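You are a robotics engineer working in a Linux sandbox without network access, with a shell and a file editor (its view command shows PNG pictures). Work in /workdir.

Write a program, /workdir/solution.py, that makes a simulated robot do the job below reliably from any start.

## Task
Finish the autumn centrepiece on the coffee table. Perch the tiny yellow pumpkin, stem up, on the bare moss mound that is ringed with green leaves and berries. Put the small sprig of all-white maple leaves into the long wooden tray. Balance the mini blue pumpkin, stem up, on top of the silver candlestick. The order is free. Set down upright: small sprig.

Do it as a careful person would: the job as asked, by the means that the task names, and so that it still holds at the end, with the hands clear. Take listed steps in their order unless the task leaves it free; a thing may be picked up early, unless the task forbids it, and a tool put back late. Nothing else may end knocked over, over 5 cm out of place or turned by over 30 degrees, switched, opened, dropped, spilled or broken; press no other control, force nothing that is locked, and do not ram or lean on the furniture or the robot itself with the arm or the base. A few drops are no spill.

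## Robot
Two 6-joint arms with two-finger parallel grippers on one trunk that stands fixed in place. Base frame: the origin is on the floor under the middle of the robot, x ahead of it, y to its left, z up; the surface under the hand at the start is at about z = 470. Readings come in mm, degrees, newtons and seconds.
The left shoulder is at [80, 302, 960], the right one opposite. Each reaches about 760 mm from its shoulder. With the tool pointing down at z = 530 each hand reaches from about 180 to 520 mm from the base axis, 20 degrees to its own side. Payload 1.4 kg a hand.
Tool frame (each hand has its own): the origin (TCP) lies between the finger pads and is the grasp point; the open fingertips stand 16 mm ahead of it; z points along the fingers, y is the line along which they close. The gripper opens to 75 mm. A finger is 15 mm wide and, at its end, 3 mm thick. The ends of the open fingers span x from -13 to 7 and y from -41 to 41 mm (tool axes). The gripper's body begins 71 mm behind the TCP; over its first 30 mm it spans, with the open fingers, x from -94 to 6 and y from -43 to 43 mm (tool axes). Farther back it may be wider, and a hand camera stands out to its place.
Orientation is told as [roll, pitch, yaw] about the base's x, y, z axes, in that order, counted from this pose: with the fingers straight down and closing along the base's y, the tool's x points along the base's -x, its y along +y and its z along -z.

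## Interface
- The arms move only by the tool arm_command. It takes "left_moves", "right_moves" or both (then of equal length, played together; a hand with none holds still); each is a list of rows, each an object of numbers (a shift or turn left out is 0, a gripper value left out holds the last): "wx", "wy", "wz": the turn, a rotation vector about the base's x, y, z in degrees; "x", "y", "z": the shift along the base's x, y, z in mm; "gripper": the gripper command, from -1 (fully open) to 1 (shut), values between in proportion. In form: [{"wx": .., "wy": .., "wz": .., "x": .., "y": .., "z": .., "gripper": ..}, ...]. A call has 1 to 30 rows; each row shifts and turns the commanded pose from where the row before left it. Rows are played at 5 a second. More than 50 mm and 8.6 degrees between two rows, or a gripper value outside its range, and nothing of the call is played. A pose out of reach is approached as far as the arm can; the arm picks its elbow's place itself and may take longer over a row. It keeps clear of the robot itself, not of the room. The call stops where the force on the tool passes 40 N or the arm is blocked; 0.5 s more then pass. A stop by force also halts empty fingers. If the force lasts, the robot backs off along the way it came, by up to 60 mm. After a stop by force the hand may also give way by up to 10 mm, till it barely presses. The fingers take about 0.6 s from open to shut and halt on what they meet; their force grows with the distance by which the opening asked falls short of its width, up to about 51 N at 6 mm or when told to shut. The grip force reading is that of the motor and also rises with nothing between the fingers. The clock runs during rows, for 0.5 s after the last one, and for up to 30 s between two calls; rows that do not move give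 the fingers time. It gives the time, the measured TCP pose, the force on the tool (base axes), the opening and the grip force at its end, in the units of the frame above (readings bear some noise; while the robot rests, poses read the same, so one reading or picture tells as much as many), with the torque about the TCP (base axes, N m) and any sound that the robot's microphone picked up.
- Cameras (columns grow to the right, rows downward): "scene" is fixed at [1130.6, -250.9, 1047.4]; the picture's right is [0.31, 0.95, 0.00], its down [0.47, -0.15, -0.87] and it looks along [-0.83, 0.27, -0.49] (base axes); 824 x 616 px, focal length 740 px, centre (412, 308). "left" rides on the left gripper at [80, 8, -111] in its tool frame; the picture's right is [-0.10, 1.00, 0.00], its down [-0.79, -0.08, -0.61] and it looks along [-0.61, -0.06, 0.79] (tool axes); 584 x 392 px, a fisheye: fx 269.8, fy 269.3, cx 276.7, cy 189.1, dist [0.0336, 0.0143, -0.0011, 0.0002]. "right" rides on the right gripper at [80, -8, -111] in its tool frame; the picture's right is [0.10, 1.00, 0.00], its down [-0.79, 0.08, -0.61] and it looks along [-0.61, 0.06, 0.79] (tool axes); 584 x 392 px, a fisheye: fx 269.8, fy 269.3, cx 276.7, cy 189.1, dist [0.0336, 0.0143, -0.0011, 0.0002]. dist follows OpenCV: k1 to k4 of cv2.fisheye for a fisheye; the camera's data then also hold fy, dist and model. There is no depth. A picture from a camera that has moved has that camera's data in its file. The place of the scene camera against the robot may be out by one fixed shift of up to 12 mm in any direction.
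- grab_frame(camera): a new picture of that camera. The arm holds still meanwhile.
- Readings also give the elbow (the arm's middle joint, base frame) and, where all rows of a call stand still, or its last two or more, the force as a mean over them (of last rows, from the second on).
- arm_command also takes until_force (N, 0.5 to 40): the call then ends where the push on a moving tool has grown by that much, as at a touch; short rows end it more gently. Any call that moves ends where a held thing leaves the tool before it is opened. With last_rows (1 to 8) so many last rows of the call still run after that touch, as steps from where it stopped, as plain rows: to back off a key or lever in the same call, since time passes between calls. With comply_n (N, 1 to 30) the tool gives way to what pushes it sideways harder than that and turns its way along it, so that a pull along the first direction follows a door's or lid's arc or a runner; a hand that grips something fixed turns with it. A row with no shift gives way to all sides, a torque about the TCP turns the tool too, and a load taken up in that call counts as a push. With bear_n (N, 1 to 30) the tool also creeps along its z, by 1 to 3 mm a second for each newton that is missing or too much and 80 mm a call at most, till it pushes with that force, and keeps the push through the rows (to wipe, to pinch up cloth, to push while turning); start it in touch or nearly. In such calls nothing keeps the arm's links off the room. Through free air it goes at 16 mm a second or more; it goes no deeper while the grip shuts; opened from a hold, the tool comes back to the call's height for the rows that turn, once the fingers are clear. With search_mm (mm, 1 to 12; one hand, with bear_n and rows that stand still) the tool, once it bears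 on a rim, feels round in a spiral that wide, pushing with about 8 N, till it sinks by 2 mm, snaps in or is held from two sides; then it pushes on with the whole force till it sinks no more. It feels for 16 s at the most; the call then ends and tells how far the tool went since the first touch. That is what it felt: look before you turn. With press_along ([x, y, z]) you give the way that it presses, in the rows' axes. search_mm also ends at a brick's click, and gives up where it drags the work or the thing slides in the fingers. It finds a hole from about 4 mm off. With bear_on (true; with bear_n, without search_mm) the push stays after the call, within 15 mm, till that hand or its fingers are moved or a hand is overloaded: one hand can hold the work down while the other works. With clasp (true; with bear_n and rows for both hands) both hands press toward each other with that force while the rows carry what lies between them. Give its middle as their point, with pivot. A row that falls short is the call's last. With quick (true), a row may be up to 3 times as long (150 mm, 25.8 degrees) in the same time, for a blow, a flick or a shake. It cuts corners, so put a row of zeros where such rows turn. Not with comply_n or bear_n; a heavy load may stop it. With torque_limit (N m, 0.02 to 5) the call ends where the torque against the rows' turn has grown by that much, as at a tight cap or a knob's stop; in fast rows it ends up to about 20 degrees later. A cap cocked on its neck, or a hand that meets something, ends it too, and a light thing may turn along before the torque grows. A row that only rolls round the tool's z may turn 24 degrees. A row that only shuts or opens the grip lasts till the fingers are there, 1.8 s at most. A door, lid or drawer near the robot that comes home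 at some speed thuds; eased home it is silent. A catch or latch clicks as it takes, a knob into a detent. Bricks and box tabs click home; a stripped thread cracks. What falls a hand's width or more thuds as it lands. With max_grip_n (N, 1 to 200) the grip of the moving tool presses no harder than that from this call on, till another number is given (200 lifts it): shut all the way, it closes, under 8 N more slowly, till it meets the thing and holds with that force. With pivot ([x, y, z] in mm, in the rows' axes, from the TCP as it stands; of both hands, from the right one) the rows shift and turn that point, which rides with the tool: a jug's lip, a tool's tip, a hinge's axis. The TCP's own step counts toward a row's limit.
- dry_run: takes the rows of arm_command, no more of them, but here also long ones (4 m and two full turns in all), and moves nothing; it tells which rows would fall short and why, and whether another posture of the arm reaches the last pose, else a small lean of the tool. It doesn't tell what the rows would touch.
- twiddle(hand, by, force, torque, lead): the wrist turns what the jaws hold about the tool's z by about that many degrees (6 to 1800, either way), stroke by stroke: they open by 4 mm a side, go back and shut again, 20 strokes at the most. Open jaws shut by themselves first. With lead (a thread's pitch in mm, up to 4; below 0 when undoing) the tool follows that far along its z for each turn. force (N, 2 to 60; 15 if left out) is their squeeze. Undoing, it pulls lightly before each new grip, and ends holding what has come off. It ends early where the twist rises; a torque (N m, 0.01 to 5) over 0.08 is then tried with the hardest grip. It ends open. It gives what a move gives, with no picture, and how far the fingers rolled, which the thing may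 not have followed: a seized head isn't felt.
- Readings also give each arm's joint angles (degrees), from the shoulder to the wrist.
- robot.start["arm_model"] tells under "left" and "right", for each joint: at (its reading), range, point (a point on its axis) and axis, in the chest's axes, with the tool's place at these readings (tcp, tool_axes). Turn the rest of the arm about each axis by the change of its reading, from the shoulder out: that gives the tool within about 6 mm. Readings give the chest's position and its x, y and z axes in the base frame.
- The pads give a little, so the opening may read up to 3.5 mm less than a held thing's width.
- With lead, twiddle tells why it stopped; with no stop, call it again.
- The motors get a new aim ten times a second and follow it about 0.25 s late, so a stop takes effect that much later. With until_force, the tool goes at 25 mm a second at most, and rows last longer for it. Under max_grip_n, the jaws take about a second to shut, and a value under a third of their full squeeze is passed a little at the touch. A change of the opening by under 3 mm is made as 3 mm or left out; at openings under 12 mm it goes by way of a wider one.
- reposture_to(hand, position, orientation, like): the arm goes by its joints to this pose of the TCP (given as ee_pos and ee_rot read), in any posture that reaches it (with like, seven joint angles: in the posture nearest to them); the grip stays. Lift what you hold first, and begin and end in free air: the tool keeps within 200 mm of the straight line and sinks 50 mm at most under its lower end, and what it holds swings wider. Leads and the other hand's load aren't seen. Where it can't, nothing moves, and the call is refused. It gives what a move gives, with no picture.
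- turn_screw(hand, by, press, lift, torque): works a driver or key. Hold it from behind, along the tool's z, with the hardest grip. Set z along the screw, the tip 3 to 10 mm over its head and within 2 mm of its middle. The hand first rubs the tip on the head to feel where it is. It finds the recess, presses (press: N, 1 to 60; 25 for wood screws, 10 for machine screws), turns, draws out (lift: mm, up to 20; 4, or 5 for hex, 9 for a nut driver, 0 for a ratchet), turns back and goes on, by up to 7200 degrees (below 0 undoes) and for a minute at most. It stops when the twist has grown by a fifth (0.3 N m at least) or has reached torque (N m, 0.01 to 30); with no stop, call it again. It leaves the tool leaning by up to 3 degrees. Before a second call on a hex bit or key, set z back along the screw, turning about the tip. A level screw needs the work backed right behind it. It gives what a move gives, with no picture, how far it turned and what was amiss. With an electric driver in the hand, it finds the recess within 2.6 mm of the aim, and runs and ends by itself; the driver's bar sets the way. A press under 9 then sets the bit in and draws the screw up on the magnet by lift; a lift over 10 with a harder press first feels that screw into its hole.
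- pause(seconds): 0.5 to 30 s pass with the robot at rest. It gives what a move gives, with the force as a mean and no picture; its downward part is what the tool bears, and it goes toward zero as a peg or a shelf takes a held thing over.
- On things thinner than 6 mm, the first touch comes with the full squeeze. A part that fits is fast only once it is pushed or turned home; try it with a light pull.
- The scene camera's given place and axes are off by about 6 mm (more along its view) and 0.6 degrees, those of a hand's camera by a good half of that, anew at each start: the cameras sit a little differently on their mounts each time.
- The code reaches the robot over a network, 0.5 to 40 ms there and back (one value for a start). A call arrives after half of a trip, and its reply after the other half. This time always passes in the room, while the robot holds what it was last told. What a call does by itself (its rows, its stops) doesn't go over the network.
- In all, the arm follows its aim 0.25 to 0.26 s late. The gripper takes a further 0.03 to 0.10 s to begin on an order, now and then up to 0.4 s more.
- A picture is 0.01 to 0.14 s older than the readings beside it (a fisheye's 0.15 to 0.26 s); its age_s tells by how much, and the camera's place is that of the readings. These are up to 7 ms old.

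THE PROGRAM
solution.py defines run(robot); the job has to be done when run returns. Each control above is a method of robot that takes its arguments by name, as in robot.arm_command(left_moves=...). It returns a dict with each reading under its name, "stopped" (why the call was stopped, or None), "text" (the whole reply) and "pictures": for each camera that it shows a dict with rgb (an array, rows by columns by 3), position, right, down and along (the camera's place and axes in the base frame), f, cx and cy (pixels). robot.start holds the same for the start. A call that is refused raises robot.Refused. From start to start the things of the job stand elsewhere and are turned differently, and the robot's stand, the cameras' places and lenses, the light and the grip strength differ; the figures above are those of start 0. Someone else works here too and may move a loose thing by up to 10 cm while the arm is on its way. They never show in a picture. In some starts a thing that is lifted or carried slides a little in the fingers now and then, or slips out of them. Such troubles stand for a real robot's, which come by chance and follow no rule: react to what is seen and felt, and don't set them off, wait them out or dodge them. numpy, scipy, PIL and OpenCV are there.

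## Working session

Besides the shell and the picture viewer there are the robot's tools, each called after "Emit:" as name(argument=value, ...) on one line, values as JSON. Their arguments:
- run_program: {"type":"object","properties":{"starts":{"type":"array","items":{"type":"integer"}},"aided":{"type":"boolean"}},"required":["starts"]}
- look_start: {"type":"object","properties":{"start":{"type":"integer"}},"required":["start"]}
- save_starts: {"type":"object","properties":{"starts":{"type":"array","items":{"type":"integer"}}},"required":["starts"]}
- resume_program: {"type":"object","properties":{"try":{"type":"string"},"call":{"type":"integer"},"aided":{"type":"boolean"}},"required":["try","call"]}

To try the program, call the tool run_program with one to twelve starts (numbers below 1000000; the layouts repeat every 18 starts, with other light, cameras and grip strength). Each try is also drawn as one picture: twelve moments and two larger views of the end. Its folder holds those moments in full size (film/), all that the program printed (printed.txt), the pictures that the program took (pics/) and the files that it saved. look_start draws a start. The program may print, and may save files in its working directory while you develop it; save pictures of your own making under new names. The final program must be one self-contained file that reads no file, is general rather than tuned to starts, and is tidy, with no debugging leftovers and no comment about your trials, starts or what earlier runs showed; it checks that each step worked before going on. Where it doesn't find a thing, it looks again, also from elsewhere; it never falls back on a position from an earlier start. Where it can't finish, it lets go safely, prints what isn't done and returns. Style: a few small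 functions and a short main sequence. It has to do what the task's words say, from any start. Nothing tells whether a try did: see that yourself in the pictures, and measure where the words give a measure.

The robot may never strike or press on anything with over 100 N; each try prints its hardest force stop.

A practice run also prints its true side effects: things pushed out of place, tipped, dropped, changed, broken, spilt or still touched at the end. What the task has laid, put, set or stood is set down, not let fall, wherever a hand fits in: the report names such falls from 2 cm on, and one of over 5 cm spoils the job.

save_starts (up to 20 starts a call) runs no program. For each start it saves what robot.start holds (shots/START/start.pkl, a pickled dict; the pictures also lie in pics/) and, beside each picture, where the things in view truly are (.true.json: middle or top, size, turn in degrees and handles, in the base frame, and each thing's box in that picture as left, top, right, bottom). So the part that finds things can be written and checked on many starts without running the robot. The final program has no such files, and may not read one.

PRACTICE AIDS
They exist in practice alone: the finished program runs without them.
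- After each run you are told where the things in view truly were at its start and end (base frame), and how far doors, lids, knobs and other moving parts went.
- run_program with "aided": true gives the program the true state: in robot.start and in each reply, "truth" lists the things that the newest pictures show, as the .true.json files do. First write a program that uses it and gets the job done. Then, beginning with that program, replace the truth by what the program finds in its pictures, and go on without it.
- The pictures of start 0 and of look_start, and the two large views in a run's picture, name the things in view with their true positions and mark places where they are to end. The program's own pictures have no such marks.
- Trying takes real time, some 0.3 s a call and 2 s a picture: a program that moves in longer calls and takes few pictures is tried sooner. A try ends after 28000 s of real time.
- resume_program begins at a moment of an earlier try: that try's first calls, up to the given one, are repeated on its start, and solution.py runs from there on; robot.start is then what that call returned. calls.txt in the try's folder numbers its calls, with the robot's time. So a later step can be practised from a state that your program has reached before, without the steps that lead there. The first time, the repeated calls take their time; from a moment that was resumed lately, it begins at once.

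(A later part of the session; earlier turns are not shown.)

```bash
cd /workdir; cat src/d_things.py src/e_calib.py
```

```text
# ---------------------------------------------------------------- things

TABLE_HEIGHT = 470.0


def veins(leaves, shares):
    """Points part of the way from each leaf's foot, which is given first, to its tips."""
    feet, tips = leaves[:, :1], leaves[:, 1:]
    return np.vstack([(feet + share * (tips - feet)).reshape(-1, 3) for share in shares])


def stances_at(spots):
    """Upright poses on the spots, turned every way."""
    return [frame(spot) @ turn(yaw * Z) for spot in spots for yaw in range(0, 360, 10)]


class Thing:
    """Something round, made of convex bodies that are given as (radius, height) profiles.

    It is searched for by its colours and measured by its outline, in a picture that is
    tinted to bring it out. Its pose has its origin in the middle of its foot.
    """

    def __init__(self, name, colours, tint, profiles, bulk=()):
        self.name, self.colours, self.tint = name, colours, tint
        self.pose, self.found = np.eye(4), False
        self.bodies = [lathe(profile, 60) for profile in profiles]
        self.cloud = lathe([point for profile in (*profiles, bulk) for point in profile], 20)
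        self.height = np.vstack(self.bodies)[:, 2].max()
        self.inside, self.outside = (np.vstack([(body.mean(0) + scale * (body - body.mean(0)))[::2 * len(body) // 60 + 1]
                                                for body in self.bodies]) for scale in (0.8, 1.5))

    @property
    def place(self):
        return self.pose[:3, 3]

    @property
    def top(self):
        return self.place + self.height * Z

    def perches(self):
        """How a load may stand on it."""
        return stances_at([self.top])

    def tinted(self, view):
        return view.rgb if self.tint is None else view.rgb @ np.float32(self.tint)

    def outlines(self, view, image, pose):
        return [traced(view, image, *silhouette(carried(pose, body), view.camera[:3, 3])) for body in self.bodies]

    def all_outlines(self, views, images, pose):
        return [part for view, image in zip(views, images) for part in self.outlines(view, image, pose)]

    def search(self, views, places, doubts=0):
        """Take the one of the places where the views show its colours best, if any does."""
        inside, outside = (points @ self.pose[:3, :3].T for points in (self.inside, self.outside))
        score = colour_share(views, self.colours, places[:, None] + inside) - doubts
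        places, score = places[score > 0.2], score[score > 0.2]
        score -= 0.7 * colour_share(views, self.colours, places[:, None] + outside)
        if score.max(initial=0) < 0.2:
            return False
        self.pose = frame(places[score.argmax()], self.pose[:3, :3])
        return True

    def measure(self, views, spread):
        """Shift it along its axes until its outline fits the views; tells how much of the outline does."""
        images = [self.tinted(view) for view in views]
        shift, match = fit(lambda x: self.all_outlines(views, images, self.pose @ frame(x)),
                           np.zeros(3), spread, (10, 7, 5, 3, 3))
        self.pose = self.pose @ frame(shift)
        return match

    def find(self, views, places):
        """Look for it on all the places; where it was before counts a little more."""
        before = self.pose = upright(self.pose)
        doubts = np.minimum(np.linalg.norm(places - self.place, axis=1) / 1500, 0.1) * self.place.any()
        self.found = self.search(views, places, doubts) and self.measure(views, [8, 8, 2]) > 0.25
        if not self.found:
            self.pose = before
        return self.found

    def track(self, views, reach=(40, 40, 0), spread=(4, 4, 3)):
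        """Bring its place up to date from close views; in the newest it should be about the same."""
        before, shifts = self.pose, lattice(*(np.arange(-way, way + 1, 2) for way in reach))
        if self.search(views[-1:], carried(before, shifts), np.linalg.norm(shifts, axis=1) / 100):
            fits = []
            for self.pose in (self.pose, before):
                self.measure(views, spread)
                fits.append((self.measure(views[-1:], np.divide(spread, 20)), self.pose))
            match, self.pose = max(fits, key=lambda entry: entry[0])
            if match > 0.3 and distance(before, self.pose) < 25:
                return
        self.pose = before
        raise Trouble(f"the {self.name} is not where it should be")


class Cargo(Thing):
    """A thing to be carried. Its grips are hand poses in its own frame, each with a drawback."""

    def __init__(self, middle, *description):
        super().__init__(*description)
        self.middle, self.attempts, self.tried = middle * Z, 0, []
        self.lifted = self.placed = self.tipped = False

    def turned(self, axes):
        """Its pose if it were turned about the middle of its body to have these axes."""
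        return frame(carried(self.pose, self.middle)) @ axes @ frame(-self.middle)

    def stances(self):
        return [self.pose]

    def grips(self):
        """When it lies tipped over, it is held round its middle, the fingers closing across its axis."""
        if not self.tipped:
            return self.upright_grips
        yaw, middle = bearing(self.pose[:3, 2])[0], frame(carried(self.pose, self.middle))
        axes = ([leaning(yaw, tilt) for tilt in (-44, -37, -30, -20, 0, 15, 30)]
                + [leaning(yaw + 180, tilt) for tilt in (0, 20, 30, 37, 44, 51)])
        return [(np.linalg.inv(self.pose) @ middle @ hand @ frame([2, 0, -6]), 0) for hand in axes]

    def attitude(self, righting=False):
        """Its pose over a spot: as it is now, or turned up so far that it will settle on its foot."""
        if not self.tipped:
            return np.eye(4)
        angle = righting * np.clip(bearing(self.pose[:3, 2])[1] - 28, 55, 87)
        pose = turn(angle * unit(np.cross(self.pose[:3, 2], Z))) @ frame(axes=self.pose[:3, :3])
        return raised(pose, -carried(pose, self.cloud)[:, 2].min())


class Pumpkin(Cargo):
    """It is held round its middle, with the fingertips reaching past that by bite."""

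    FAINT_STEM = 0.2
    force, overhang = 18, np.empty((0, 3))

    def __init__(self, name, colour, tint, radius, height, bite, release):
        angle = np.radians(np.arange(-85, 86, 10))
        profile = np.c_[radius * np.cos(angle) ** 0.75, height / 2 * (1 + np.sign(angle) * abs(np.sin(angle)) ** 0.75)]
        super().__init__(height / 2, name, [colour], tint, [profile], [(4, height + 10)])
        self.width, self.opening, self.release = 2 * radius, 2 * radius + 14, release
        self.upright_grips = [(frame(self.middle) @ leaning(0, tilt) @ frame([2, 0, bite - 16]), (tilt - 12) ** 2 / 150)
                              for tilt in (-12, 0, 12, 20, 27, 33, 38, 43, 47, 51)]

    def stances(self):
        return [self.pose] if self.tipped else stances_at([self.place])

    def stem_contrast(self, views, pose):
        """How much the stem stands out from the skin round it, in the views that look onto its top."""
        stem, skin = carried(pose, ring(1.5, self.height - 2)), carried(pose, ring(13, self.height - 4))
        contrasts = []
        for view in views:
            facing = unit(view.camera[:3, 3] - stem[0]) @ pose[:3, 2] > 0.4
            if facing and colour_share([view], self.colours, skin) > 0.55:
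                at_stem, at_skin = (sample(self.tinted(view), view.project(points)) for points in (stem, skin))
                contrasts.append(1 - at_stem.min() / np.median(at_skin))
        return np.median(contrasts) if contrasts else self.FAINT_STEM

    def lying_pose(self, views):
        """Its outline tells the line of its axis; the stem, or else its weight, tells which end is the top."""
        images, fits = [self.tinted(view) for view in views], []
        for yaw in range(0, 180, 45):
            def posed(change):
                return frame(change[:3]) @ self.turned(turn(change[3:]) @ pointing(yaw, 90))

            change, match = fit(lambda x: self.all_outlines(views, images, posed(x)),
                                np.zeros(6), [6, 6, 6, 50, 50, 50], (7, 5, 5, 3, 3, 3))
            fits.append((match, posed(change)))
        self.pose = max(fits, key=lambda entry: entry[0])[1]
        ends = [self.turned(pointing(*bearing(sign * self.pose[:3, 2]))) for sign in (1, -1)]
        return max(ends, key=lambda pose: self.stem_contrast(views, pose) - pose[2, 2]
                   + colour_share(views, ["cone", "wood"], carried(pose, ring(1.5, self.height + 5))))

    def find(self, views, places):
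        if super().find(views, places):
            self.tipped = self.stem_contrast(views, self.pose) < self.FAINT_STEM
            if self.tipped:
                self.pose = self.lying_pose(views)
        return self.found


class Sprig(Cargo):
    """A moss dome with three stiff leaves. It is held by the tallest leaf."""

    release = 14
    # the foot of each leaf's blade and its three main tips
    LEAVES = np.array([[(-30.5, -3.5, 77), (-33.5, 8.5, 124), (-64.5, -10.5, 91), (0.5, 2.5, 92)],
                       [(6.5, -2, 67), (14.5, 11.5, 109), (35.5, -15.5, 84), (-21.5, 13.5, 82)],
                       [(38.5, 6.5, 52), (46.5, 21.5, 78), (58.5, -1.5, 64), (17.5, 20.5, 59)]])
    PINCH, PINCH_NORMAL = np.array([-40.5, -1, 97]), unit(np.array([-0.195, 0.937, -0.29]))

    def __init__(self):
        super().__init__(22, "white sprig", ["moss"], (-0.6, 1.6, -1.0),
                         [[(23.5, 5), (23.5, 20), (20.5, 33), (13, 44), (3, 49)]], [(35, 3)])
        self.bodies.append(lathe([(34, 1), (34, 4)], 60))
        self.veins = veins(self.LEAVES, (0.25, 0.5, 0.7, 0.85))
        self.cloud = np.vstack([self.cloud, veins(self.LEAVES, np.linspace(0, 1, 5))])
        self.upright_grips = []
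        for angle, side in product((-15, 0, 15, 30, 45, 60), (1, -1)):
            down = unit(np.cross(self.PINCH_NORMAL, np.cross(self.PINCH_NORMAL, Z)))
            ahead, across = carried(turn(-angle * self.PINCH_NORMAL), down), side * self.PINCH_NORMAL
            axes = np.array([np.cross(across, ahead), across, ahead]).T
            self.upright_grips.append((frame(self.PINCH, axes) @ frame([3, 0, -2]), (angle - 20) ** 2 / 300))

    def leaves_seen(self, views, poses):
        return colour_share(views, ["pale"], np.array([carried(pose, self.veins) for pose in poses]))

    def find(self, views, places):
        """The dome tells where it is. Unless it was set down just there, the leaves tell how it stands or lies."""
        before = self.pose
        if not super().find(views, places) or (self.placed and not self.tipped and distance(before, self.pose) < 18):
            return self.found
        standing = [self.pose @ turn(yaw * Z) for yaw in range(0, 360, 2)]
        lying = [self.turned(pointing(yaw, tilt) @ turn(spin * Z))
                 for yaw, tilt, spin in product(range(0, 360, 6), (90, 105), (75, 90, 105, 255, 270, 285))]
        score, lying_score = self.leaves_seen(views, standing), self.leaves_seen(views, lying)
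        self.tipped = self.lifted and lying_score.max() > score.max() + 0.22
        self.found = self.tipped or score.max() > 0.35
        if self.tipped:
            self.pose = lying[lying_score.argmax()]
            self.measure(views, [6, 6, 6])
            self.width, self.opening, self.force, self.overhang = 47, 63, 18, np.empty((0, 3))
        else:
            self.pose = standing[np.convolve(np.tile(score, 3), np.hanning(9), "same")[180:360].argmax()]
            self.width, self.opening, self.force, self.overhang = 1.5, 44, 45, self.cloud
        return self.found


class Mound(Thing):
    """A flat top of moss in a ring of leaves and berries; its y points to the tray's near end."""

    LEAVES = np.array([[(9, -33, 77), (64, -18, 80), (33, -77, 120), (-19, -68, 98)],
                       [(9, -33, 77), (40, -10, 68), (-16, -36, 74), (-21, -52, 83)],
                       [(22, 25, 70), (40, 14, 85), (48, 47, 115), (16, 70, 90)],
                       [(-5, 50, 55), (-20, 75, 80), (-5, 92, 80), (10, 75, 85)],
                       [(-26, -14, 55), (-45, 10, 52), (-60, -28, 68), (-25, -45, 52)]])

    def __init__(self):
        super().__init__("moss mound", ["moss"], (-0.3, 1.6, -1.3), [[(27.3, 65)]], [(35, 10), (35, 35)])
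        self.cloud = np.vstack([self.cloud, veins(self.LEAVES, np.linspace(0, 1, 7))])

    def perches(self):
        """Only so do the fingers come down in the gaps between its leaves."""
        return [self.pose @ frame(self.height * Z) @ turn(yaw * Z) for yaw in np.r_[-60:-9:10, 120:171:10]]

    def outlines(self, view, image, pose):
        """Its far edge and its flanks: the near edge has moss behind it."""
        points, outward = silhouette(carried(pose, self.bodies[0]), view.camera[:3, 3])
        return [traced(view, image, points[np.r_[-2:23]], outward[np.r_[-2:23]])]


class Tray:
    """The long wooden tray; its pose has its origin under its middle."""

    HALF, RIM, FLOOR = np.array([105.0, 350.0, 0.0]), 42.0, 8.0
    name, pose = "wooden tray", None

    def tinted(self, view):
        return view.rgb @ np.float32([-0.3, 1.6, -1.0])

    def outlines(self, view, image, pose):
        """The foot of the walls that face the camera and the top of the others."""
        eye = carried(np.linalg.inv(pose), view.camera[:3, 3])
        parts = []
        for out, along, count in [(X, Y, 36), (-X, Y, 36), (Y, X, 12), (-Y, X, 12)]:
            facing = (eye - out * self.HALF) @ out > 0
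            middle = out * self.HALF + (0 if facing else self.RIM) * Z
            ends = carried(pose, [middle - along * self.HALF, middle + along * self.HALF])
            parts.append(traced_edge(view, image, *ends, pose[:3, :3] @ (out + (-Z if facing else Z)), count))
        return parts

    def border(self, margin, height, step):
        x, y, _ = self.HALF + margin
        return np.vstack([lattice([-x, x], np.arange(-y, y + 1, step), [height]),
                          lattice(np.arange(-x, x + 1, step), [-y, y], [height])])

    def search(self, views):
        """Look for a wood-coloured oblong with no wood round it."""
        places = lattice(np.arange(350, 800, 12), np.arange(-400, 400, 12), [TABLE_HEIGHT])
        best = 0.3
        for yaw in range(-20, 21, 5):
            inner, outer = (colour_share(views, ["wood", "cone"],
                                         places[:, None] + carried(turn(yaw * Z), self.border(margin, 25, 80)))
                            for margin in (-22, 28))
            if max(inner - outer) > best:
                best, self.pose = max(inner - outer), frame(places[np.argmax(inner - outer)]) @ turn(yaw * Z)
        return self.pose is not None

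    def depth(self, points):
        """How far inside its outline points lie, seen from above."""
        return (self.HALF - abs(carried(np.linalg.inv(self.pose), points)))[..., :2].min(-1)

    def floor(self, step, margin=30):
        x, y, _ = self.HALF - margin
        return carried(self.pose, lattice(np.arange(-x, x + 1, step), np.arange(-y, y + 1, step), [self.FLOOR]))

    def map(self, views):
        """Points on its walls and in its contents, which are taken to be about as tall as wide."""
        spots = self.floor(7, 14) + 22 * Z
        filled = colour_share(views, ["pale", "green", "moss", "cone"], spots[:, None]) > 0.6
        tops = np.minimum(cKDTree(spots[~filled]).query(spots)[0] * 3.2, 118)
        layers = [spots[filled & (tops >= rise)] + rise * Z for rise in range(-14, 119, 12)]
        return np.vstack([*layers, carried(self.pose, self.border(-4, self.RIM, 8))])


# ---------------------------------------------------------------- calibration

# the outline of an open finger as its camera sees it: start, end and the way outward
FINGER_EDGES = [((-3.9, 37.5, 16), (-18.9, 37.5, 0), -Y), ((-18.9, 37.5, 0), (-34.1, 37.5, -25), -Y),
                ((7, 38.9, 13), (7, 44.8, -16), Y), ((7, 44.8, -16), (7, 57.3, -45), Y),
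                ((5.1, 37.7, 16), (5.1, 38.7, 16), X + Z)]


def calibrate_mount(arm, views):
    """Find how the camera sits on the hand from the open fingers: they are grey in every view."""
    stack = np.array([view.rgb for view in views])
    fingers = -np.minimum(abs(np.diff(stack, axis=3)).sum(3).mean(0) + 0.5 * stack[..., 1].std(0), 0.45)
    view, everywhere = views[0], np.ones(fingers.shape)

    def outlines(shift):
        arm.mount_error = shift
        view.settle()
        return [traced_edge(view, fingers, *carried(view.hand, np.array([start, end]) * mirror),
                            view.hand[:3, :3] @ (mirror * out), 10, everywhere)
                for start, end, out in FINGER_EDGES for mirror in (np.ones(3), np.array([1, -1, 1]))]

    outlines(fit(outlines, np.zeros(3), [2, 2, 2.5], (16, 12, 8, 5, 3, 3))[0])


def calibrate_joints(arms, views, marks, tinted, reaches):
    """Fit the arms' joint errors and the places of the marks, which stand on the table, to all views."""
    usual = [frame([350, 200 * arm.sign, 800]) @ TOOL_DOWN for arm in arms]
    images = [[tinted(mark, view) for mark in marks] for view in views]
    poses = [mark.pose @ frame((TABLE_HEIGHT - mark.pose[2, 3]) * Z) for mark in marks]

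    def outlines(x):
        for arm, pose, error in zip(arms, usual, x[:12].reshape(2, 6)):
            arm.joint_errors = arm.angles(nudged(pose, error)) - arm.angles(pose)
        for mark, pose, shift in zip(marks, poses, x[14:].reshape(-1, 2)):
            mark.pose = frame([*shift, x[12]]) @ pose @ turn(x[13] * Z)
        for view in views:
            view.settle()
        return [part for view, row in zip(views, images) for mark, image in zip(marks, row)
                for part in mark.outlines(view, image, mark.pose)]

    spread = 2 * [1.5, 1.5, 1.5, 2.5, 2.5, 2.5] + [0.5, 5] + [50, 50] * len(marks)
    guess = np.zeros(len(spread))
    guess[:12] = np.ravel([change_between(pose, arm.linkage(arm.angles(pose) + arm.joint_errors)[0])
                           for arm, pose in zip(arms, usual)])
    x, match = fit(outlines, 0 * guess, spread, reaches, guess)
    outlines(x)
    return match
```

```bash
cd /workdir; cat src/f_routes.py src/g_scene.py
```

```text
# ---------------------------------------------------------------- routes

JOINT_RANGES = np.array([[-140, 140], [-80, 114], [20, 155], [-84, 84], [-84, 84], [-114, 114]])
CROSSBAR_MIDDLE, CROSSBAR_HALF, COLUMN_RADIUS = np.array([20, 0, 826]), np.array([140, 420, 31]), 85

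# balls (x, y, z, radius) that fill a finger, from its pad on, and the rest of the hand
FINGER_BALLS = np.array([[x, radius, z, radius] for z, back, radius in [(13, -10, 3), (0, -16, 4), (-16, -26, 6),
                                                                        (-34, -38, 9), (-54, -48, 13)]
                         for x in np.linspace(7 - radius, back, 3)])
BODY_BALLS = np.array([[x, y, -90, 21] for x in (-12, -44, -76) for y in (-50, -17, 17, 50)]
                      + [[80, 0, -111, 22], [45, 0, -125, 22], [-44, 0, -130, 48], [-44, 0, -170, 50]])


def ease(arm, pose):
    """The arm's least margin to its joint limits (degrees) and to the robot's trunk (mm)."""
    angles = arm.angles(pose)
    margin = min((angles - JOINT_RANGES[:, 0]).min(), (JOINT_RANGES[:, 1] - angles).min())
    if margin < 0:
        return margin
    joints = arm.linkage(angles)[1]
    parts = np.vstack([joints[2:4].mean(0), joints[3:5], carried(pose, [[80, 0, -111], [-44, 0, -90], [0, 0, 0]])])
    to_crossbar = np.linalg.norm(np.maximum(abs(parts - CROSSBAR_MIDDLE) - CROSSBAR_HALF, 0), axis=1)
    to_column = np.hypot(parts[:, 0], parts[:, 1]) - COLUMN_RADIUS
    return min(margin, (np.minimum(to_crossbar, to_column) - [50, 70, 65, 40, 80, 50]).min())


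def balls_for(opening, load):
    """Balls that fill the hand and its load, in the tool frame."""
    finger = FINGER_BALLS + [0, opening / 2, 0, 0]
    return np.vstack([finger, finger * [1, -1, 1, 1], BODY_BALLS, np.c_[load, np.zeros(len(load))]])


def hand_balls(arm):
    return balls_for(arm.opening, carried(arm.hold, arm.load.cloud) if arm.load else np.empty((0, 3)))


def gaps(obstacles, pose, balls):
    """The room round each ball. The table is flat and well known, so it may be passed closer."""
    centres = carried(pose, balls[:, :3])
    above_table = centres[:, 2] - balls[:, 3] - TABLE_HEIGHT
    return np.minimum(obstacles.query(centres, distance_upper_bound=100)[0] - balls[:, 3], 3 * above_table + 12)


def swing(arm, start, end):
    """Poses on the way from start to end if the joints turn evenly."""
    first, last = arm.angles(start), arm.angles(end)
    count = int(np.max(abs(last - first) / [3, 3, 4, 5, 5, 5])) + 2
    return [arm.linkage(angles)[0] for angles in np.linspace(first, last, count)[1:]]


def way_up(arm, pose, height):
    """Poses from a pose up to a height, stepping forward where the robot's crossbar is in the way."""
    way, least = [pose], min(ease(arm, pose), 0) - 3
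    while way[-1][2, 3] < height - 1 and way[-1][0, 3] < pose[0, 3] + 100:
        higher = raised(way[-1], min(height - way[-1][2, 3], 20))
        way.append(higher if ease(arm, higher) > least else frame(15 * X) @ way[-1])
    return way


def travel(arm, goal, obstacles):
    """Go up, across and down to the goal: with a load as low as leaves room, without one high."""
    start, balls, best, least = arm.pose, hand_balls(arm), None, 20
    ends = [(end[:2, 3], gaps(obstacles, end, balls).min()) for end in (start, goal)]
    for height in TABLE_HEIGHT + (np.r_[0:330:25] if arm.load else np.r_[200:330:25, 175:0:-25]):
        up, down = way_up(arm, start, height), way_up(arm, goal, height)[::-1]
        route = up + up[-1:] + swing(arm, up[-1], down[0]) + down
        lack = max(min(35, *(room - 3 + 0.3 * np.linalg.norm(pose[:2, 3] - end) for end, room in ends))
                   - gaps(obstacles, pose, balls).min() for pose in route)
        if lack < least and min(ease(arm, pose) for pose in route) > min(ease(arm, start), 0) - 5:
            best, least = route, lack - 2
        if least < 0:
            break
    if not best:
        raise Trouble(f"there is no free way for the {arm.side} arm")
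    arm.follow(best)


# ---------------------------------------------------------------- the scene

# x, y, z, yaw and tilt of the left hand; the right one mirrors them
LOOKOUTS = [(330, 430, 750, 15, -6), (320, 200, 740, -10, -6), (360, -10, 730, -35, 12),
            (470, 130, 700, -25, 32), (430, 230, 700, 30, 25), (450, 380, 700, -35, 20)]
LOOKOUT_CHANGES = [(0, 0, 0, 0, 0), (20, -40, 0, 15, 0), (10, 40, 0, -15, 5)]
PARKING = (290, 480, 800, 20, 0)


def table_edge(views):
    """The x at which the table's colour begins."""
    ways, across = np.arange(100, 450, 5), np.arange(-300, 301, 10)
    rows = lattice(ways, across, [TABLE_HEIGHT]).reshape(len(ways), len(across), 3)
    return ways[np.argmax(colour_share(views, ["table", "sheen"], rows) > 0.5)]


class Scene:
    """The two arms and what they know of the table."""

    def __init__(self, robot):
        self.arms = [Arm(robot, side) for side in ("left", "right")]
        self.tray, self.sprig = Tray(), Sprig()
        self.yellow = Pumpkin("yellow pumpkin", "yellow", (0.3, 1.0, -1.3), 25.4, 39, 8, 10)
        self.blue = Pumpkin("blue pumpkin", "blue", (-1.5, 0.5, 1.0), 29.0, 45, 12, 14)
        self.candlestick = Thing("candlestick", ["pale"], None, [[(43.7, 0), (43.7, 3)], [(20.8, 140)]],
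                                 [(28, 14)] + [(15, height) for height in range(24, 140, 9)])
        self.mound = Mound()
        self.loose = [self.sprig, self.yellow, self.blue, self.candlestick]
        self.jobs = [(self.sprig, None), (self.yellow, self.mound), (self.blue, self.candlestick)]
        self.fixed, self.edge, self.rounds = np.zeros((1, 3)), None, 0

    def obstacles(self, *but):
        but += tuple(arm.load for arm in self.arms)
        return cKDTree(np.vstack([self.fixed] + [carried(thing.pose, thing.cloud)
                                                 for thing in (*self.loose, self.mound) if thing not in but]))

    def go(self, arm, x, y, z, yaw, tilt):
        """Bring the hand to a lookout, or as far above it as leaves good room."""
        goal, obstacles = frame([x, y * arm.sign, z]) @ leaning(yaw * arm.sign, tilt), self.obstacles()
        while gaps(obstacles, goal, hand_balls(arm)).min() < 45:
            goal = raised(goal, 10)
        travel(arm, goal, obstacles)

    def make_way(self, arm):
        """Park the other arm."""
        for other in self.arms:
            if other is not arm and distance(other.pose, frame(np.multiply(PARKING[:3], [1, other.sign, 1]))) > 40:
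                self.go(other, *PARKING)

    def tour(self, arm):
        """Views of the table from all lookouts of one arm; each round takes them from a little elsewhere."""
        self.make_way(arm)
        views = []
        for lookout in LOOKOUTS:
            self.go(arm, *np.add(lookout, LOOKOUT_CHANGES[self.rounds % len(LOOKOUT_CHANGES)]))
            views.append(arm.look())
            if arm.load:
                views[-1].hide(carried(views[-1].hand @ arm.hold, arm.load.cloud))
        return views

    def places(self):
        """Where a loose thing could be: on the table, on the tray's floor or on its support."""
        table = lattice(np.arange(150, 820, 8), np.arange(-680, 680, 8), [TABLE_HEIGHT])
        floor = self.tray.floor(8)
        floor = floor[self.obstacles(*self.loose).query(floor + 22 * Z)[0] > 15]
        tops = [support.top + lattice([-8, 0, 8], [-8, 0, 8], [0]) for support in (self.mound, self.candlestick)]
        return np.vstack([table[self.tray.depth(table) < -15], floor, *tops])

    def table_spots(self, thing):
        """Free spots on the table between its near edge and the tray."""
        table = lattice(np.arange(max(self.edge + 55, 270), 480, 10), np.arange(-200, 201, 10), [TABLE_HEIGHT])
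        return roomiest(table[self.tray.depth(table) < 0], self.obstacles(thing), 45, 8)

    def tray_spots(self, thing):
        return roomiest(self.tray.floor(5), self.obstacles(thing), 42, 6)

    def held(self, thing):
        return any(arm.load is thing for arm in self.arms)

    def in_place(self, thing, support):
        """Set down there by the hand, and still seen there upright."""
        if not (thing.placed and thing.found) or thing.tipped:
            return False
        if support:
            return np.linalg.norm(thing.place - support.top) < 22
        return self.tray.depth(thing.place) > 25 and thing.place[2] < TABLE_HEIGHT + 25

    def open_jobs(self):
        """First that of a thing in a hand, last those that have often gone wrong."""
        return sorted((job for job in self.jobs if not self.in_place(*job)),
                      key=lambda job: (not self.held(job[0]), job[0].attempts // 3))

    def look_round(self):
        """Look at the table with both hands and find the things anew."""
        views = [view for arm in self.arms[::-1] for view in self.tour(arm)]
        self.rounds += 1
        self.understand(views)

    def understand(self, views):
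        if self.edge is None:
            self.calibrate(views)
            self.map_tray(views)
            self.edge = table_edge(views)
        for thing, support in self.jobs:
            if not self.held(thing):
                thing.find(views, self.places())
            if support and not self.in_place(thing, support):
                support.find(views, self.tray.floor(6) if support is self.mound else self.places())

    def calibrate(self, views):
        for arm in self.arms:
            calibrate_mount(arm, [view for view in views if view.arm is arm])
        for view in views:
            view.settle()
        if not self.tray.search(views):
            raise Trouble("the tray was not found")
        calibrate_joints(self.arms, views, [self.tray], lambda _, view: cv2.GaussianBlur(
            1 - view.colours["table"] - view.colours["sheen"], (0, 0), 3), (30, 24, 16, 10, 8))
        for reaches in [(16, 16, 12, 10, 7), (10, 7, 5, 3)]:
            marks = [self.tray] + [thing for thing in self.loose[1:] if thing.find(views, self.places())]
            match = calibrate_joints(self.arms, views, marks, lambda mark, view: mark.tinted(view), reaches)
        if match < 0.5:
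            raise Trouble("the hands' pictures do not agree")

    def map_tray(self, views):
        if not self.mound.find(views, self.tray.floor(6)):
            raise Trouble("the moss mound was not found")
        outward = unit((self.mound.place - self.tray.pose[:3, 3]) * [1, 1, 0])
        self.mound.pose = frame(self.mound.place, np.array([np.cross(outward, Z), outward, Z]).T)
        contents = self.tray.map(views)
        round_mound = contents - self.mound.place
        self.fixed = contents[(np.hypot(*round_mound.T[:2]) > 95) | (round_mound[:, 2] < 45)]
```

```bash
cd /workdir; cat src/h_plan.py src/i_job.py; cat dev/tap.py dev/drop.py
```

```text
# ---------------------------------------------------------------- planning

STANDOFF, LIFT = 70, 55


class Goal:
    """Where a thing may be set down: on top of a support, or in some attitude on one of some free spots."""

    def __init__(self, support=None, spots=(), attitude=np.eye(4)):
        self.support, self.spots, self.attitude = support, spots, attitude

    def stances(self):
        return self.support.perches() if self.support else [pose @ self.attitude for pose in stances_at(self.spots)]


def effort(arm, pose, obstacles, balls):
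    """How awkward it is to come to a pose and leave it; infinite if the arm can't."""
    angles = arm.angles(pose)
    if (angles < JOINT_RANGES[:, 0]).any() or (angles > JOINT_RANGES[:, 1]).any():
        return np.inf
    poses = [pose, backed(pose, STANDOFF / 2), backed(pose, STANDOFF), raised(pose, LIFT)]
    margin = min(ease(arm, pose) for pose in poses)
    room = min(gaps(obstacles, pose, balls).min() for pose in poses)
    if margin < 1 or room < -6:
        return np.inf
    return max(15 - margin, 0) ** 2 / 15 + (max(22 - room, 0) / 9) ** 3 + np.square(angles[4:] / [15, 28]).sum()


def handiest(arm, thing, grip, stances, obstacles):
    """The least effort of holding a thing with a grip in one of the stances, and that stance."""
    balls = balls_for(thing.opening, carried(np.linalg.inv(grip), thing.overhang))
    efforts = [effort(arm, stance @ grip, obstacles, balls) for stance in stances]
    return min(efforts), stances[np.argmin(efforts)]


def roomiest(spots, obstacles, room, count):
    """Up to count of the spots that have the room round them, the freest first and well apart."""
    low = obstacles.data[obstacles.data[:, 2] < TABLE_HEIGHT + 80]
    free = cKDTree(low[:, :2]).query(spots[:, :2])[0]
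    chosen = []
    for spot, gap in sorted(zip(spots, free), key=lambda entry: -entry[1]):
        if gap > room and len(chosen) < count and all(np.linalg.norm(spot - other) > 45 for other in chosen):
            chosen.append(spot)
    return chosen


def plan(scene, thing, goal):
    """The arm and grip with which to take the thing, and where to bring it.

    That is the goal, or where no arm reaches both well, a spot on the table between the arms.
    """
    obstacles = scene.obstacles(thing)
    held = [(arm, np.linalg.inv(arm.hold), 0) for arm in scene.arms if arm.load is thing]
    holds = held + [(arm, grip, penalty) for arm in scene.arms for grip, penalty in thing.grips()]

    def efforts(stances):
        return np.array([handiest(arm, thing, grip, stances, obstacles)[0] + penalty / 2 for arm, grip, penalty in holds])

    here = np.r_[0, np.full(len(holds) - 1, np.inf)] if held else efforts(thing.stances())
    here += 0 if held else [5 * thing.tried.count(index) for index in range(len(holds))]
    there = efforts(goal.stances())
    ways = [(min(here + there), np.argmin(here + there), goal)]
    if ways[0][0] > 40:
        for spot in scene.table_spots(thing):
            stop = Goal(spots=[spot], attitude=thing.attitude())
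            between = efforts(stop.stances())
            ways.append((min(here + between) + min(between + there) + 20, np.argmin(here + between), stop))
    total, index, stop = min(ways, key=lambda way: way[0])
    if total == np.inf:
        raise Trouble(f"no arm can bring the {thing.name} to its place")
    arm, grip, _ = holds[index]
    if not held:
        thing.tried.append(index)
        thing.pose = handiest(arm, thing, grip, thing.stances(), obstacles)[1]
    return arm, grip, stop


# ---------------------------------------------------------------- the job

ROUNDS = 12


def look_at_load(arm):
    """See how a pumpkin sits in the hand now; gives the view with the load left out."""
    thing, view = arm.load, arm.look()
    thing.pose = view.hand @ arm.hold
    if isinstance(thing, Pumpkin):
        thing.track([view], reach=(0, 4, 16), spread=(0.02, 2, 3))
    arm.hold = np.linalg.inv(view.hand) @ thing.pose
    view.hide(carried(thing.pose, thing.cloud))
    return view


def pick_up(scene, arm, thing, grip):
    scene.make_way(arm)
    travel(arm, backed(thing.pose @ grip, STANDOFF), scene.obstacles())
    arm.grip(thing.opening)
    views = []
    for way in (STANDOFF * 0.7, STANDOFF * 0.3, 0):
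        views.append(arm.look())
        thing.track(views)
        arm.move(backed(thing.pose @ grip, way), step=8)
    thing.track(views + [arm.look()])
    arm.edge_to(thing.pose @ grip)
    arm.grip(0, thing.force)
    if not 0.55 * thing.width < arm.opening < thing.width + 8:
        raise Trouble(f"the fingers missed the {thing.name}")
    arm.load, arm.hold = thing, np.linalg.inv(arm.pose) @ thing.pose
    thing.lifted, thing.placed = True, False
    arm.move(raised(arm.pose, 25), step=8)
    look_at_load(arm)


def set_down(scene, arm, goal):
    thing = arm.load
    stance = handiest(arm, thing, np.linalg.inv(arm.hold), goal.stances(), scene.obstacles())[1]

    def target(height):
        foot = goal.support.top if goal.support else stance[:3, 3]
        return frame(foot + height * Z, stance[:3, :3]) @ np.linalg.inv(arm.hold)

    scene.make_way(arm)
    travel(arm, target(LIFT), scene.obstacles())
    views = []
    for height in (40, 25, 11):
        views.append(look_at_load(arm))
        if goal.support:
            goal.support.track(views)
        arm.move(target(height), step=5)
    look_at_load(arm)
    arm.touch_down(target(0))
    thing.pose, thing.placed, arm.load = upright(arm.pose @ arm.hold), True, None
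    arm.grip(arm.opening + thing.release)
    arm.move(backed(arm.pose, STANDOFF), step=7)
    arm.grip(thing.opening)


def bring(scene, thing, support):
    """Take the thing onto its support, or without one into the tray. If it lies tipped over, stand it up first."""
    thing.attempts += 1
    for _ in range(4):
        for needed in (thing, support or thing):
            if not needed.found:
                raise Trouble(f"the {needed.name} was not found")
        if thing.tipped:
            goal = Goal(spots=scene.table_spots(thing), attitude=thing.attitude(righting=True))
        else:
            goal = Goal(support, scene.tray_spots(thing))
        arm, grip, stop = plan(scene, thing, goal)
        if not arm.load:
            pick_up(scene, arm, thing, grip)
        set_down(scene, arm, stop)
        if thing.tipped:
            raise Trouble(f"the {thing.name} had fallen over and has to be looked at again")
        thing.track([arm.look()])
        if scene.in_place(thing, support):
            return
    raise Trouble(f"the {thing.name} does not stay in its place")


def back_off(arm):
    """Open an empty hand and lift the hand clear of everything."""
    if not arm.load and arm.opening < 15:
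        arm.grip(15)
    arm.follow(way_up(arm, arm.pose, TABLE_HEIGHT + 260))


def attempt(step, *arguments):
    """Tells whether the step worked."""
    try:
        step(*arguments)
    except Trouble as trouble:
        print(f"Trouble: {trouble}.")
        return False
    return True


def run(robot):
    scene = Scene(robot)
    for _ in range(ROUNDS):
        if attempt(scene.look_round):
            if not scene.open_jobs():
                break
            for thing, support in scene.open_jobs():
                if not attempt(bring, scene, thing, support):
                    break
        for arm in scene.arms:
            attempt(back_off, arm)
    for arm in scene.arms:
        if arm.load:
            attempt(set_down, scene, arm, Goal(spots=scene.table_spots(arm.load)))
        attempt(scene.go, arm, *PARKING)
    for thing, support in scene.open_jobs():
        print(f"Not done: the {thing.name} is not {f'on the {support.name}' if support else 'in the tray'}.")


import pickle as _pickle, time as _time, traceback as _tb
np.set_printoptions(precision=1, suppress=True, linewidth=200)
LOG = []
TRUTH = {}
_NM = {'blue pumpkin': 'mini pumpkin', 'yellow pumpkin': 'tiny yellow pumpkin', 'candlestick': 'candlestick', 'moss mound': 'moss mound with leaves and berries', 'white sprig': 'white leaf pick'}
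def note(*a):
    print(len(LOG) - 1, *a, file=open('notes.txt', 'a'))
class Tap:
    def __init__(s, robot):
        s.robot, s.start, s.Refused = robot, robot.start, robot.Refused
        LOG.append(('start', {}, robot.start))
    def __getattr__(s, name):
        def call(**kw):
            r = getattr(s.robot, name)(**kw)
            LOG.append((name, kw, r))
            if name == 'grab_frame':
                TRUTH.clear(); TRUTH.update({t['name']: t for t in r.get('truth', [])})
            if r.get('stopped'): note('STOPPED', r['stopped'])
            if name == 'arm_command' and ('sound' in r['text'] or 'hear' in r['text']): note('SOUND', [l for l in r['text'].split('\n') if 'sound' in l or 'hear' in l])
            return r
        return call
def _true(th):
    t = TRUTH.get(_NM[th.name])
    if not t: return None
    p = np.array([*t['centre'][:2], t['foot_top_z'][0]])
    if th.name == 'moss mound': p += [6, -8, 1]
    if th.name == 'white sprig': p += carried(turn(t['yaw'] * Z), [6, -0.5, 1])
    return p, t['tilt'], t['yaw']
POSES = []
_track = Thing.track
def _tr(self, views, *a, **k):
    b = self.place.copy(); self.match = 0; view = views[-1]
    try: return _track(self, views, *a, **k)
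    finally:
        t = _true(self)
        POSES.append((len(LOG) - 1, self.name, self.pose.copy(), view.hand.copy(), view.camera.copy(), np.packbits(view.free)))
        note('  track', self.name, self.place, 'moved', self.place - b, 'm %.2f' % self.match, *(('err', self.place - t[0], 'tilt', t[1]) if t else ()), 'w', view.arm.opening)
Thing.track = _tr
_follow = Arm.follow
def _fo(self, poses, **k):
    try: _follow(self, poses, **k)
    finally:
        if distance(self.pose, poses[-1]) > 5: note('   off by', round(distance(self.pose, poses[-1]), 1), k, len(poses))
Arm.follow = _fo
_measure = Thing.measure
def _me(self, *a):
    self.match = _measure(self, *a); return self.match
Thing.measure = _me
_plan = plan
def plan(scene, thing, goal):
    arm, grip, stop = _plan(scene, thing, goal)
    note('   planned', thing.name, arm.side, thing.tried[-1:], 'direct' if stop is goal else 'RELAY', 'TIPPED' if thing.tipped else ''); return arm, grip, stop
def _wrap(owner, name, after=None):
    g = globals() if owner is None else None
    f = g[name] if g else getattr(owner, name)
    def w(*a, **k):
        note('>', name, *[x.name for x in a if hasattr(x, 'name')], *[x.side for x in a if hasattr(x, 'side')])
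        b = a[0].pose if owner is Arm else None
        try: return f(*a, **k)
        except Trouble as e:
            note('TROUBLE', name, e); raise
        finally:
            if after: after(a, b)
    if g: g[name] = w
    else: setattr(owner, name, w)
_wrap(None, 'pick_up'); _wrap(None, 'set_down'); _wrap(None, 'back_off')
_wrap(Arm, 'touch_down', lambda a, b: note('  sank', change_between(b, a[0].pose), 'foot', (a[0].pose @ a[0].hold)[:3, 3], a[0].reading[a[0].side + '_ft_force'], a[0].angles(b)))
_wrap(Scene, 'understand', lambda a, b: [note('  ', t.name, t.found, t.place, '%.2f' % getattr(t, 'match', 0), *(('TIPPED', bearing(t.pose[:3, 2])) if getattr(t, 'tipped', 0) else ())) for t in (*a[0].loose, a[0].mound)] + [note('  tray', a[0].tray.pose[:3, 3], [x.joint_errors for x in a[0].arms])])
_run = run
def run(robot):
    try:
        _run(Tap(robot))
    except Exception:
        note(_tb.format_exc()[-600:].replace('\n', ' | ')); print(_tb.format_exc().split('\n')[-2])
    finally:
        _pickle.dump(LOG, open('log.pkl', 'wb')); _pickle.dump(POSES, open('poses.pkl', 'wb'))


_DROPPED = set()
_RNG = np.random.default_rng(int(_time.time() * 1000) % 2 ** 31)
_travel = travel
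def travel(arm, goal, obstacles):
    if arm.load and arm.load.name not in _DROPPED and (True):
        _DROPPED.add(arm.load.name)
        cmd = arm.command
        def c(rows, **o):
            del arm.command
            k = int(len(rows) * (_RNG.uniform(0.25, 0.5) if "blue" not in arm.load.name else _RNG.uniform(0.4, 0.8)))
            note('INJECT', arm.load.name, k, len(rows))
            cmd(rows[:k] + [{**rows[k], 'gripper': 1 - 2 * (arm.opening + 6) / 75}, rows[min(k + 1, len(rows) - 1)], {}, {'gripper': 1}, {}, {}, {}, {}], **o)
        arm.command = c
    _travel(arm, goal, obstacles)
```

```bash
cd /workdir/dev; cat t_reach.py; echo -----; cat t_reach2.py; echo -----; cat t_why.py; echo ----; cat sets.py; echo ----; cat /tmp/ed.py; ls /tmp/set_*; ls ../runs | tail -30; cp -r ../src /tmp/src_020
```

```text
from sets import *
run,k,sc,V,T=next(rounds('020_start118'));sc.understand(V)
ob=cKDTree(np.zeros((1,3)));xs=[170,190,210,230,250,270,300,400,450,480,510];ys=[0,60,120,180,240,300,360,420,480,540]
def ok(th,stances): return any(handiest(a,th,g,stances,ob)[0]<np.inf for a in sc.arms for g,_ in th.grips())
w=sys.argv[1]
print(w,ys)
for x in xs:
    if w=='sprig': print(x,[sum(ok(sc.sprig,[frame([x,y,470])@turn(yaw*Z)]) for yaw in range(0,360,30)) for y in ys])
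    else: print(x,[''.join('.#'[ok(sc.blue,stances_at([[x,y,z]])[::2])] for z in (470,610)) for y in ys])
-----
from sets import *
run,k,sc,V,T=next(rounds('020_start118'));sc.understand(V);th=sc.sprig
ob=cKDTree(np.zeros((1,3)));xs=[190,210,230,250,270,300,450,480,510];ys=[0,120,240,360,480]
G0=[g for g,_ in th.grips()]
def rolled(r):
    ax=unit(np.cross(th.PINCH_NORMAL,Z));return [frame(th.PINCH)@turn(r*ax)@frame(-th.PINCH)@g for g in G0]
leaves=cKDTree(veins(th.LEAVES,np.linspace(0,1,9))+470*Z)
dome=[]
for yaw in range(0,360,15):
    for t in (-44,-37,-30,44,51,57):
        g=frame(20*Z)@leaning(yaw,t)@frame([2,0,-8]);r=min(gaps(leaves,frame(470*Z)@backed(g,w),balls_for(o,np.empty((0,3)))).min() for w,o in((0,47),(0,63),(20,63),(40,63)))
        if r>5: dome.append(g);print((yaw,t,round(r)),end='') if sys.argv[1]=='d' else 0
S={'r':[('roll+12',rolled(12)),('roll-12',rolled(-12))],'d':[('dome',dome),('roll20',rolled(20))]}[sys.argv[1]]
b=balls_for(44,np.empty((0,3)))
def ok(G,p): return any(effort(a,p@g,ob,b)<np.inf for a in sc.arms for g in G)
print()
for x in xs:
    bad=[[yaw for yaw in range(0,360,30) if not ok(G0,frame([x,y,470])@turn(yaw*Z))] for y in ys]
    print(x,[len(b_) for b_ in bad],*[(n,[sum(not ok(G,frame([x,y,470])@turn(yaw*Z)) for yaw in b_) for y,b_ in zip(ys,bad)]) for n,G in S],bad[1])
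-----
from sets import *
for run,k,sc,V,T in rounds('020_start118'):
    if k<50: continue
    sc.understand(V);th=sc.sprig;ob=sc.obstacles(th);print(th.place,bearing(th.pose[:3,0]),[t.place for t in sc.loose],sc.edge)
    G=Goal(spots=sc.tray_spots(th))
    for arm in sc.arms:
        for g,_ in th.grips():
            p=th.pose@g;b=balls_for(th.opening,th.overhang[:0]);gp=gaps(ob,p,b)
            print(arm.side,arm.angles(p).round(),[round(ease(arm,q)) for q in (p,backed(p,70),raised(p,55))],round(gp.min()),'%.0f'%handiest(arm,th,g,[th.pose],ob)[0],'%.0f'%handiest(arm,th,g,G.stances(),ob)[0])
    break
----
from lib import *
NM={'blue pumpkin':'mini pumpkin','yellow pumpkin':'tiny yellow pumpkin','candlestick':'candlestick','moss mound':'moss mound with leaves and berries','white sprig':'white leaf pick'}
def rounds(*pre):
    for f in sorted(glob.glob('/tmp/set_*.pkl')):
        run=f[9:-4]
        if not any(run.startswith(a) for a in pre): continue
        old,R=pickle.load(open(f,'rb'));sc=Scene(old.arms[0].robot)
        for a,b in zip(sc.arms,old.arms): a.joint_errors,a.mount_error=b.joint_errors,b.mount_error
        sc.tray.pose,sc.fixed=old.tray.pose,old.fixed
        for a,b in zip((*sc.loose,sc.mound),(*old.loose,old.mound)): a.pose,a.found=b.pose,b.found
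        A={a.side:a for a in sc.arms}
        for k,W,T in R:
            V=[]
            for c,p,w in W: A[c].reading={c+'_width':w};V.append(View(A[c],p))
            if sc.edge is None: sc.edge=table_edge(V)
            yield run,k,sc,V,T
----
def sub(f,a,b):
    f='/workdir/'+f;s=open(f).read(); assert s.count(a)==1,(f,a,s.count(a)); open(f,'w').write(s.replace(a,b))
def between(f,a,b,new):
    f='/workdir/'+f;s=open(f).read();i=s.index(a);j=s.index(b,i) if b else len(s);open(f,'w').write(s[:i]+new+s[j:])
/tmp/set_015_start54.pkl
/tmp/set_015_start57.pkl
/tmp/set_015_start63.pkl
/tmp/set_015_start64.pkl
/tmp/set_015_start65.pkl
/tmp/set_015_start67.pkl
/tmp/set_015_start68.pkl
/tmp/set_015_start69.pkl
/tmp/set_015_start70.pkl
/tmp/set_015_start71.pkl
/tmp/set_016_start73.pkl
/tmp/set_016_start74.pkl
/tmp/set_016_start76.pkl
/tmp/set_016_start78.pkl
/tmp/set_016_start79.pkl
/tmp/set_016_start84.pkl
/tmp/set_017_start10100.pkl
/tmp/set_017_start1091.pkl
/tmp/set_017_start11101.pkl
/tmp/set_017_start12102.pkl
/tmp/set_017_start9099.pkl
/tmp/set_019_start110.pkl
/tmp/set_019_start120.pkl
/tmp/set_020_start113.pkl
/tmp/set_020_start118.pkl
/tmp/set_020_start121.pkl
016_start79
016_start84
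017_start10100
017_start1091
017_start11101
017_start12102
017_start2092
017_start3093
017_start4094
017_start5095
017_start6096
017_start7097
017_start8098
017_start9099
018_start109
018_start110
018_start112
018_start114
018_start115
018_start120
019_start109
019_start110
019_start114
019_start120
020_start113
020_start117
020_start118
020_start121
020_start123
020_start125
```

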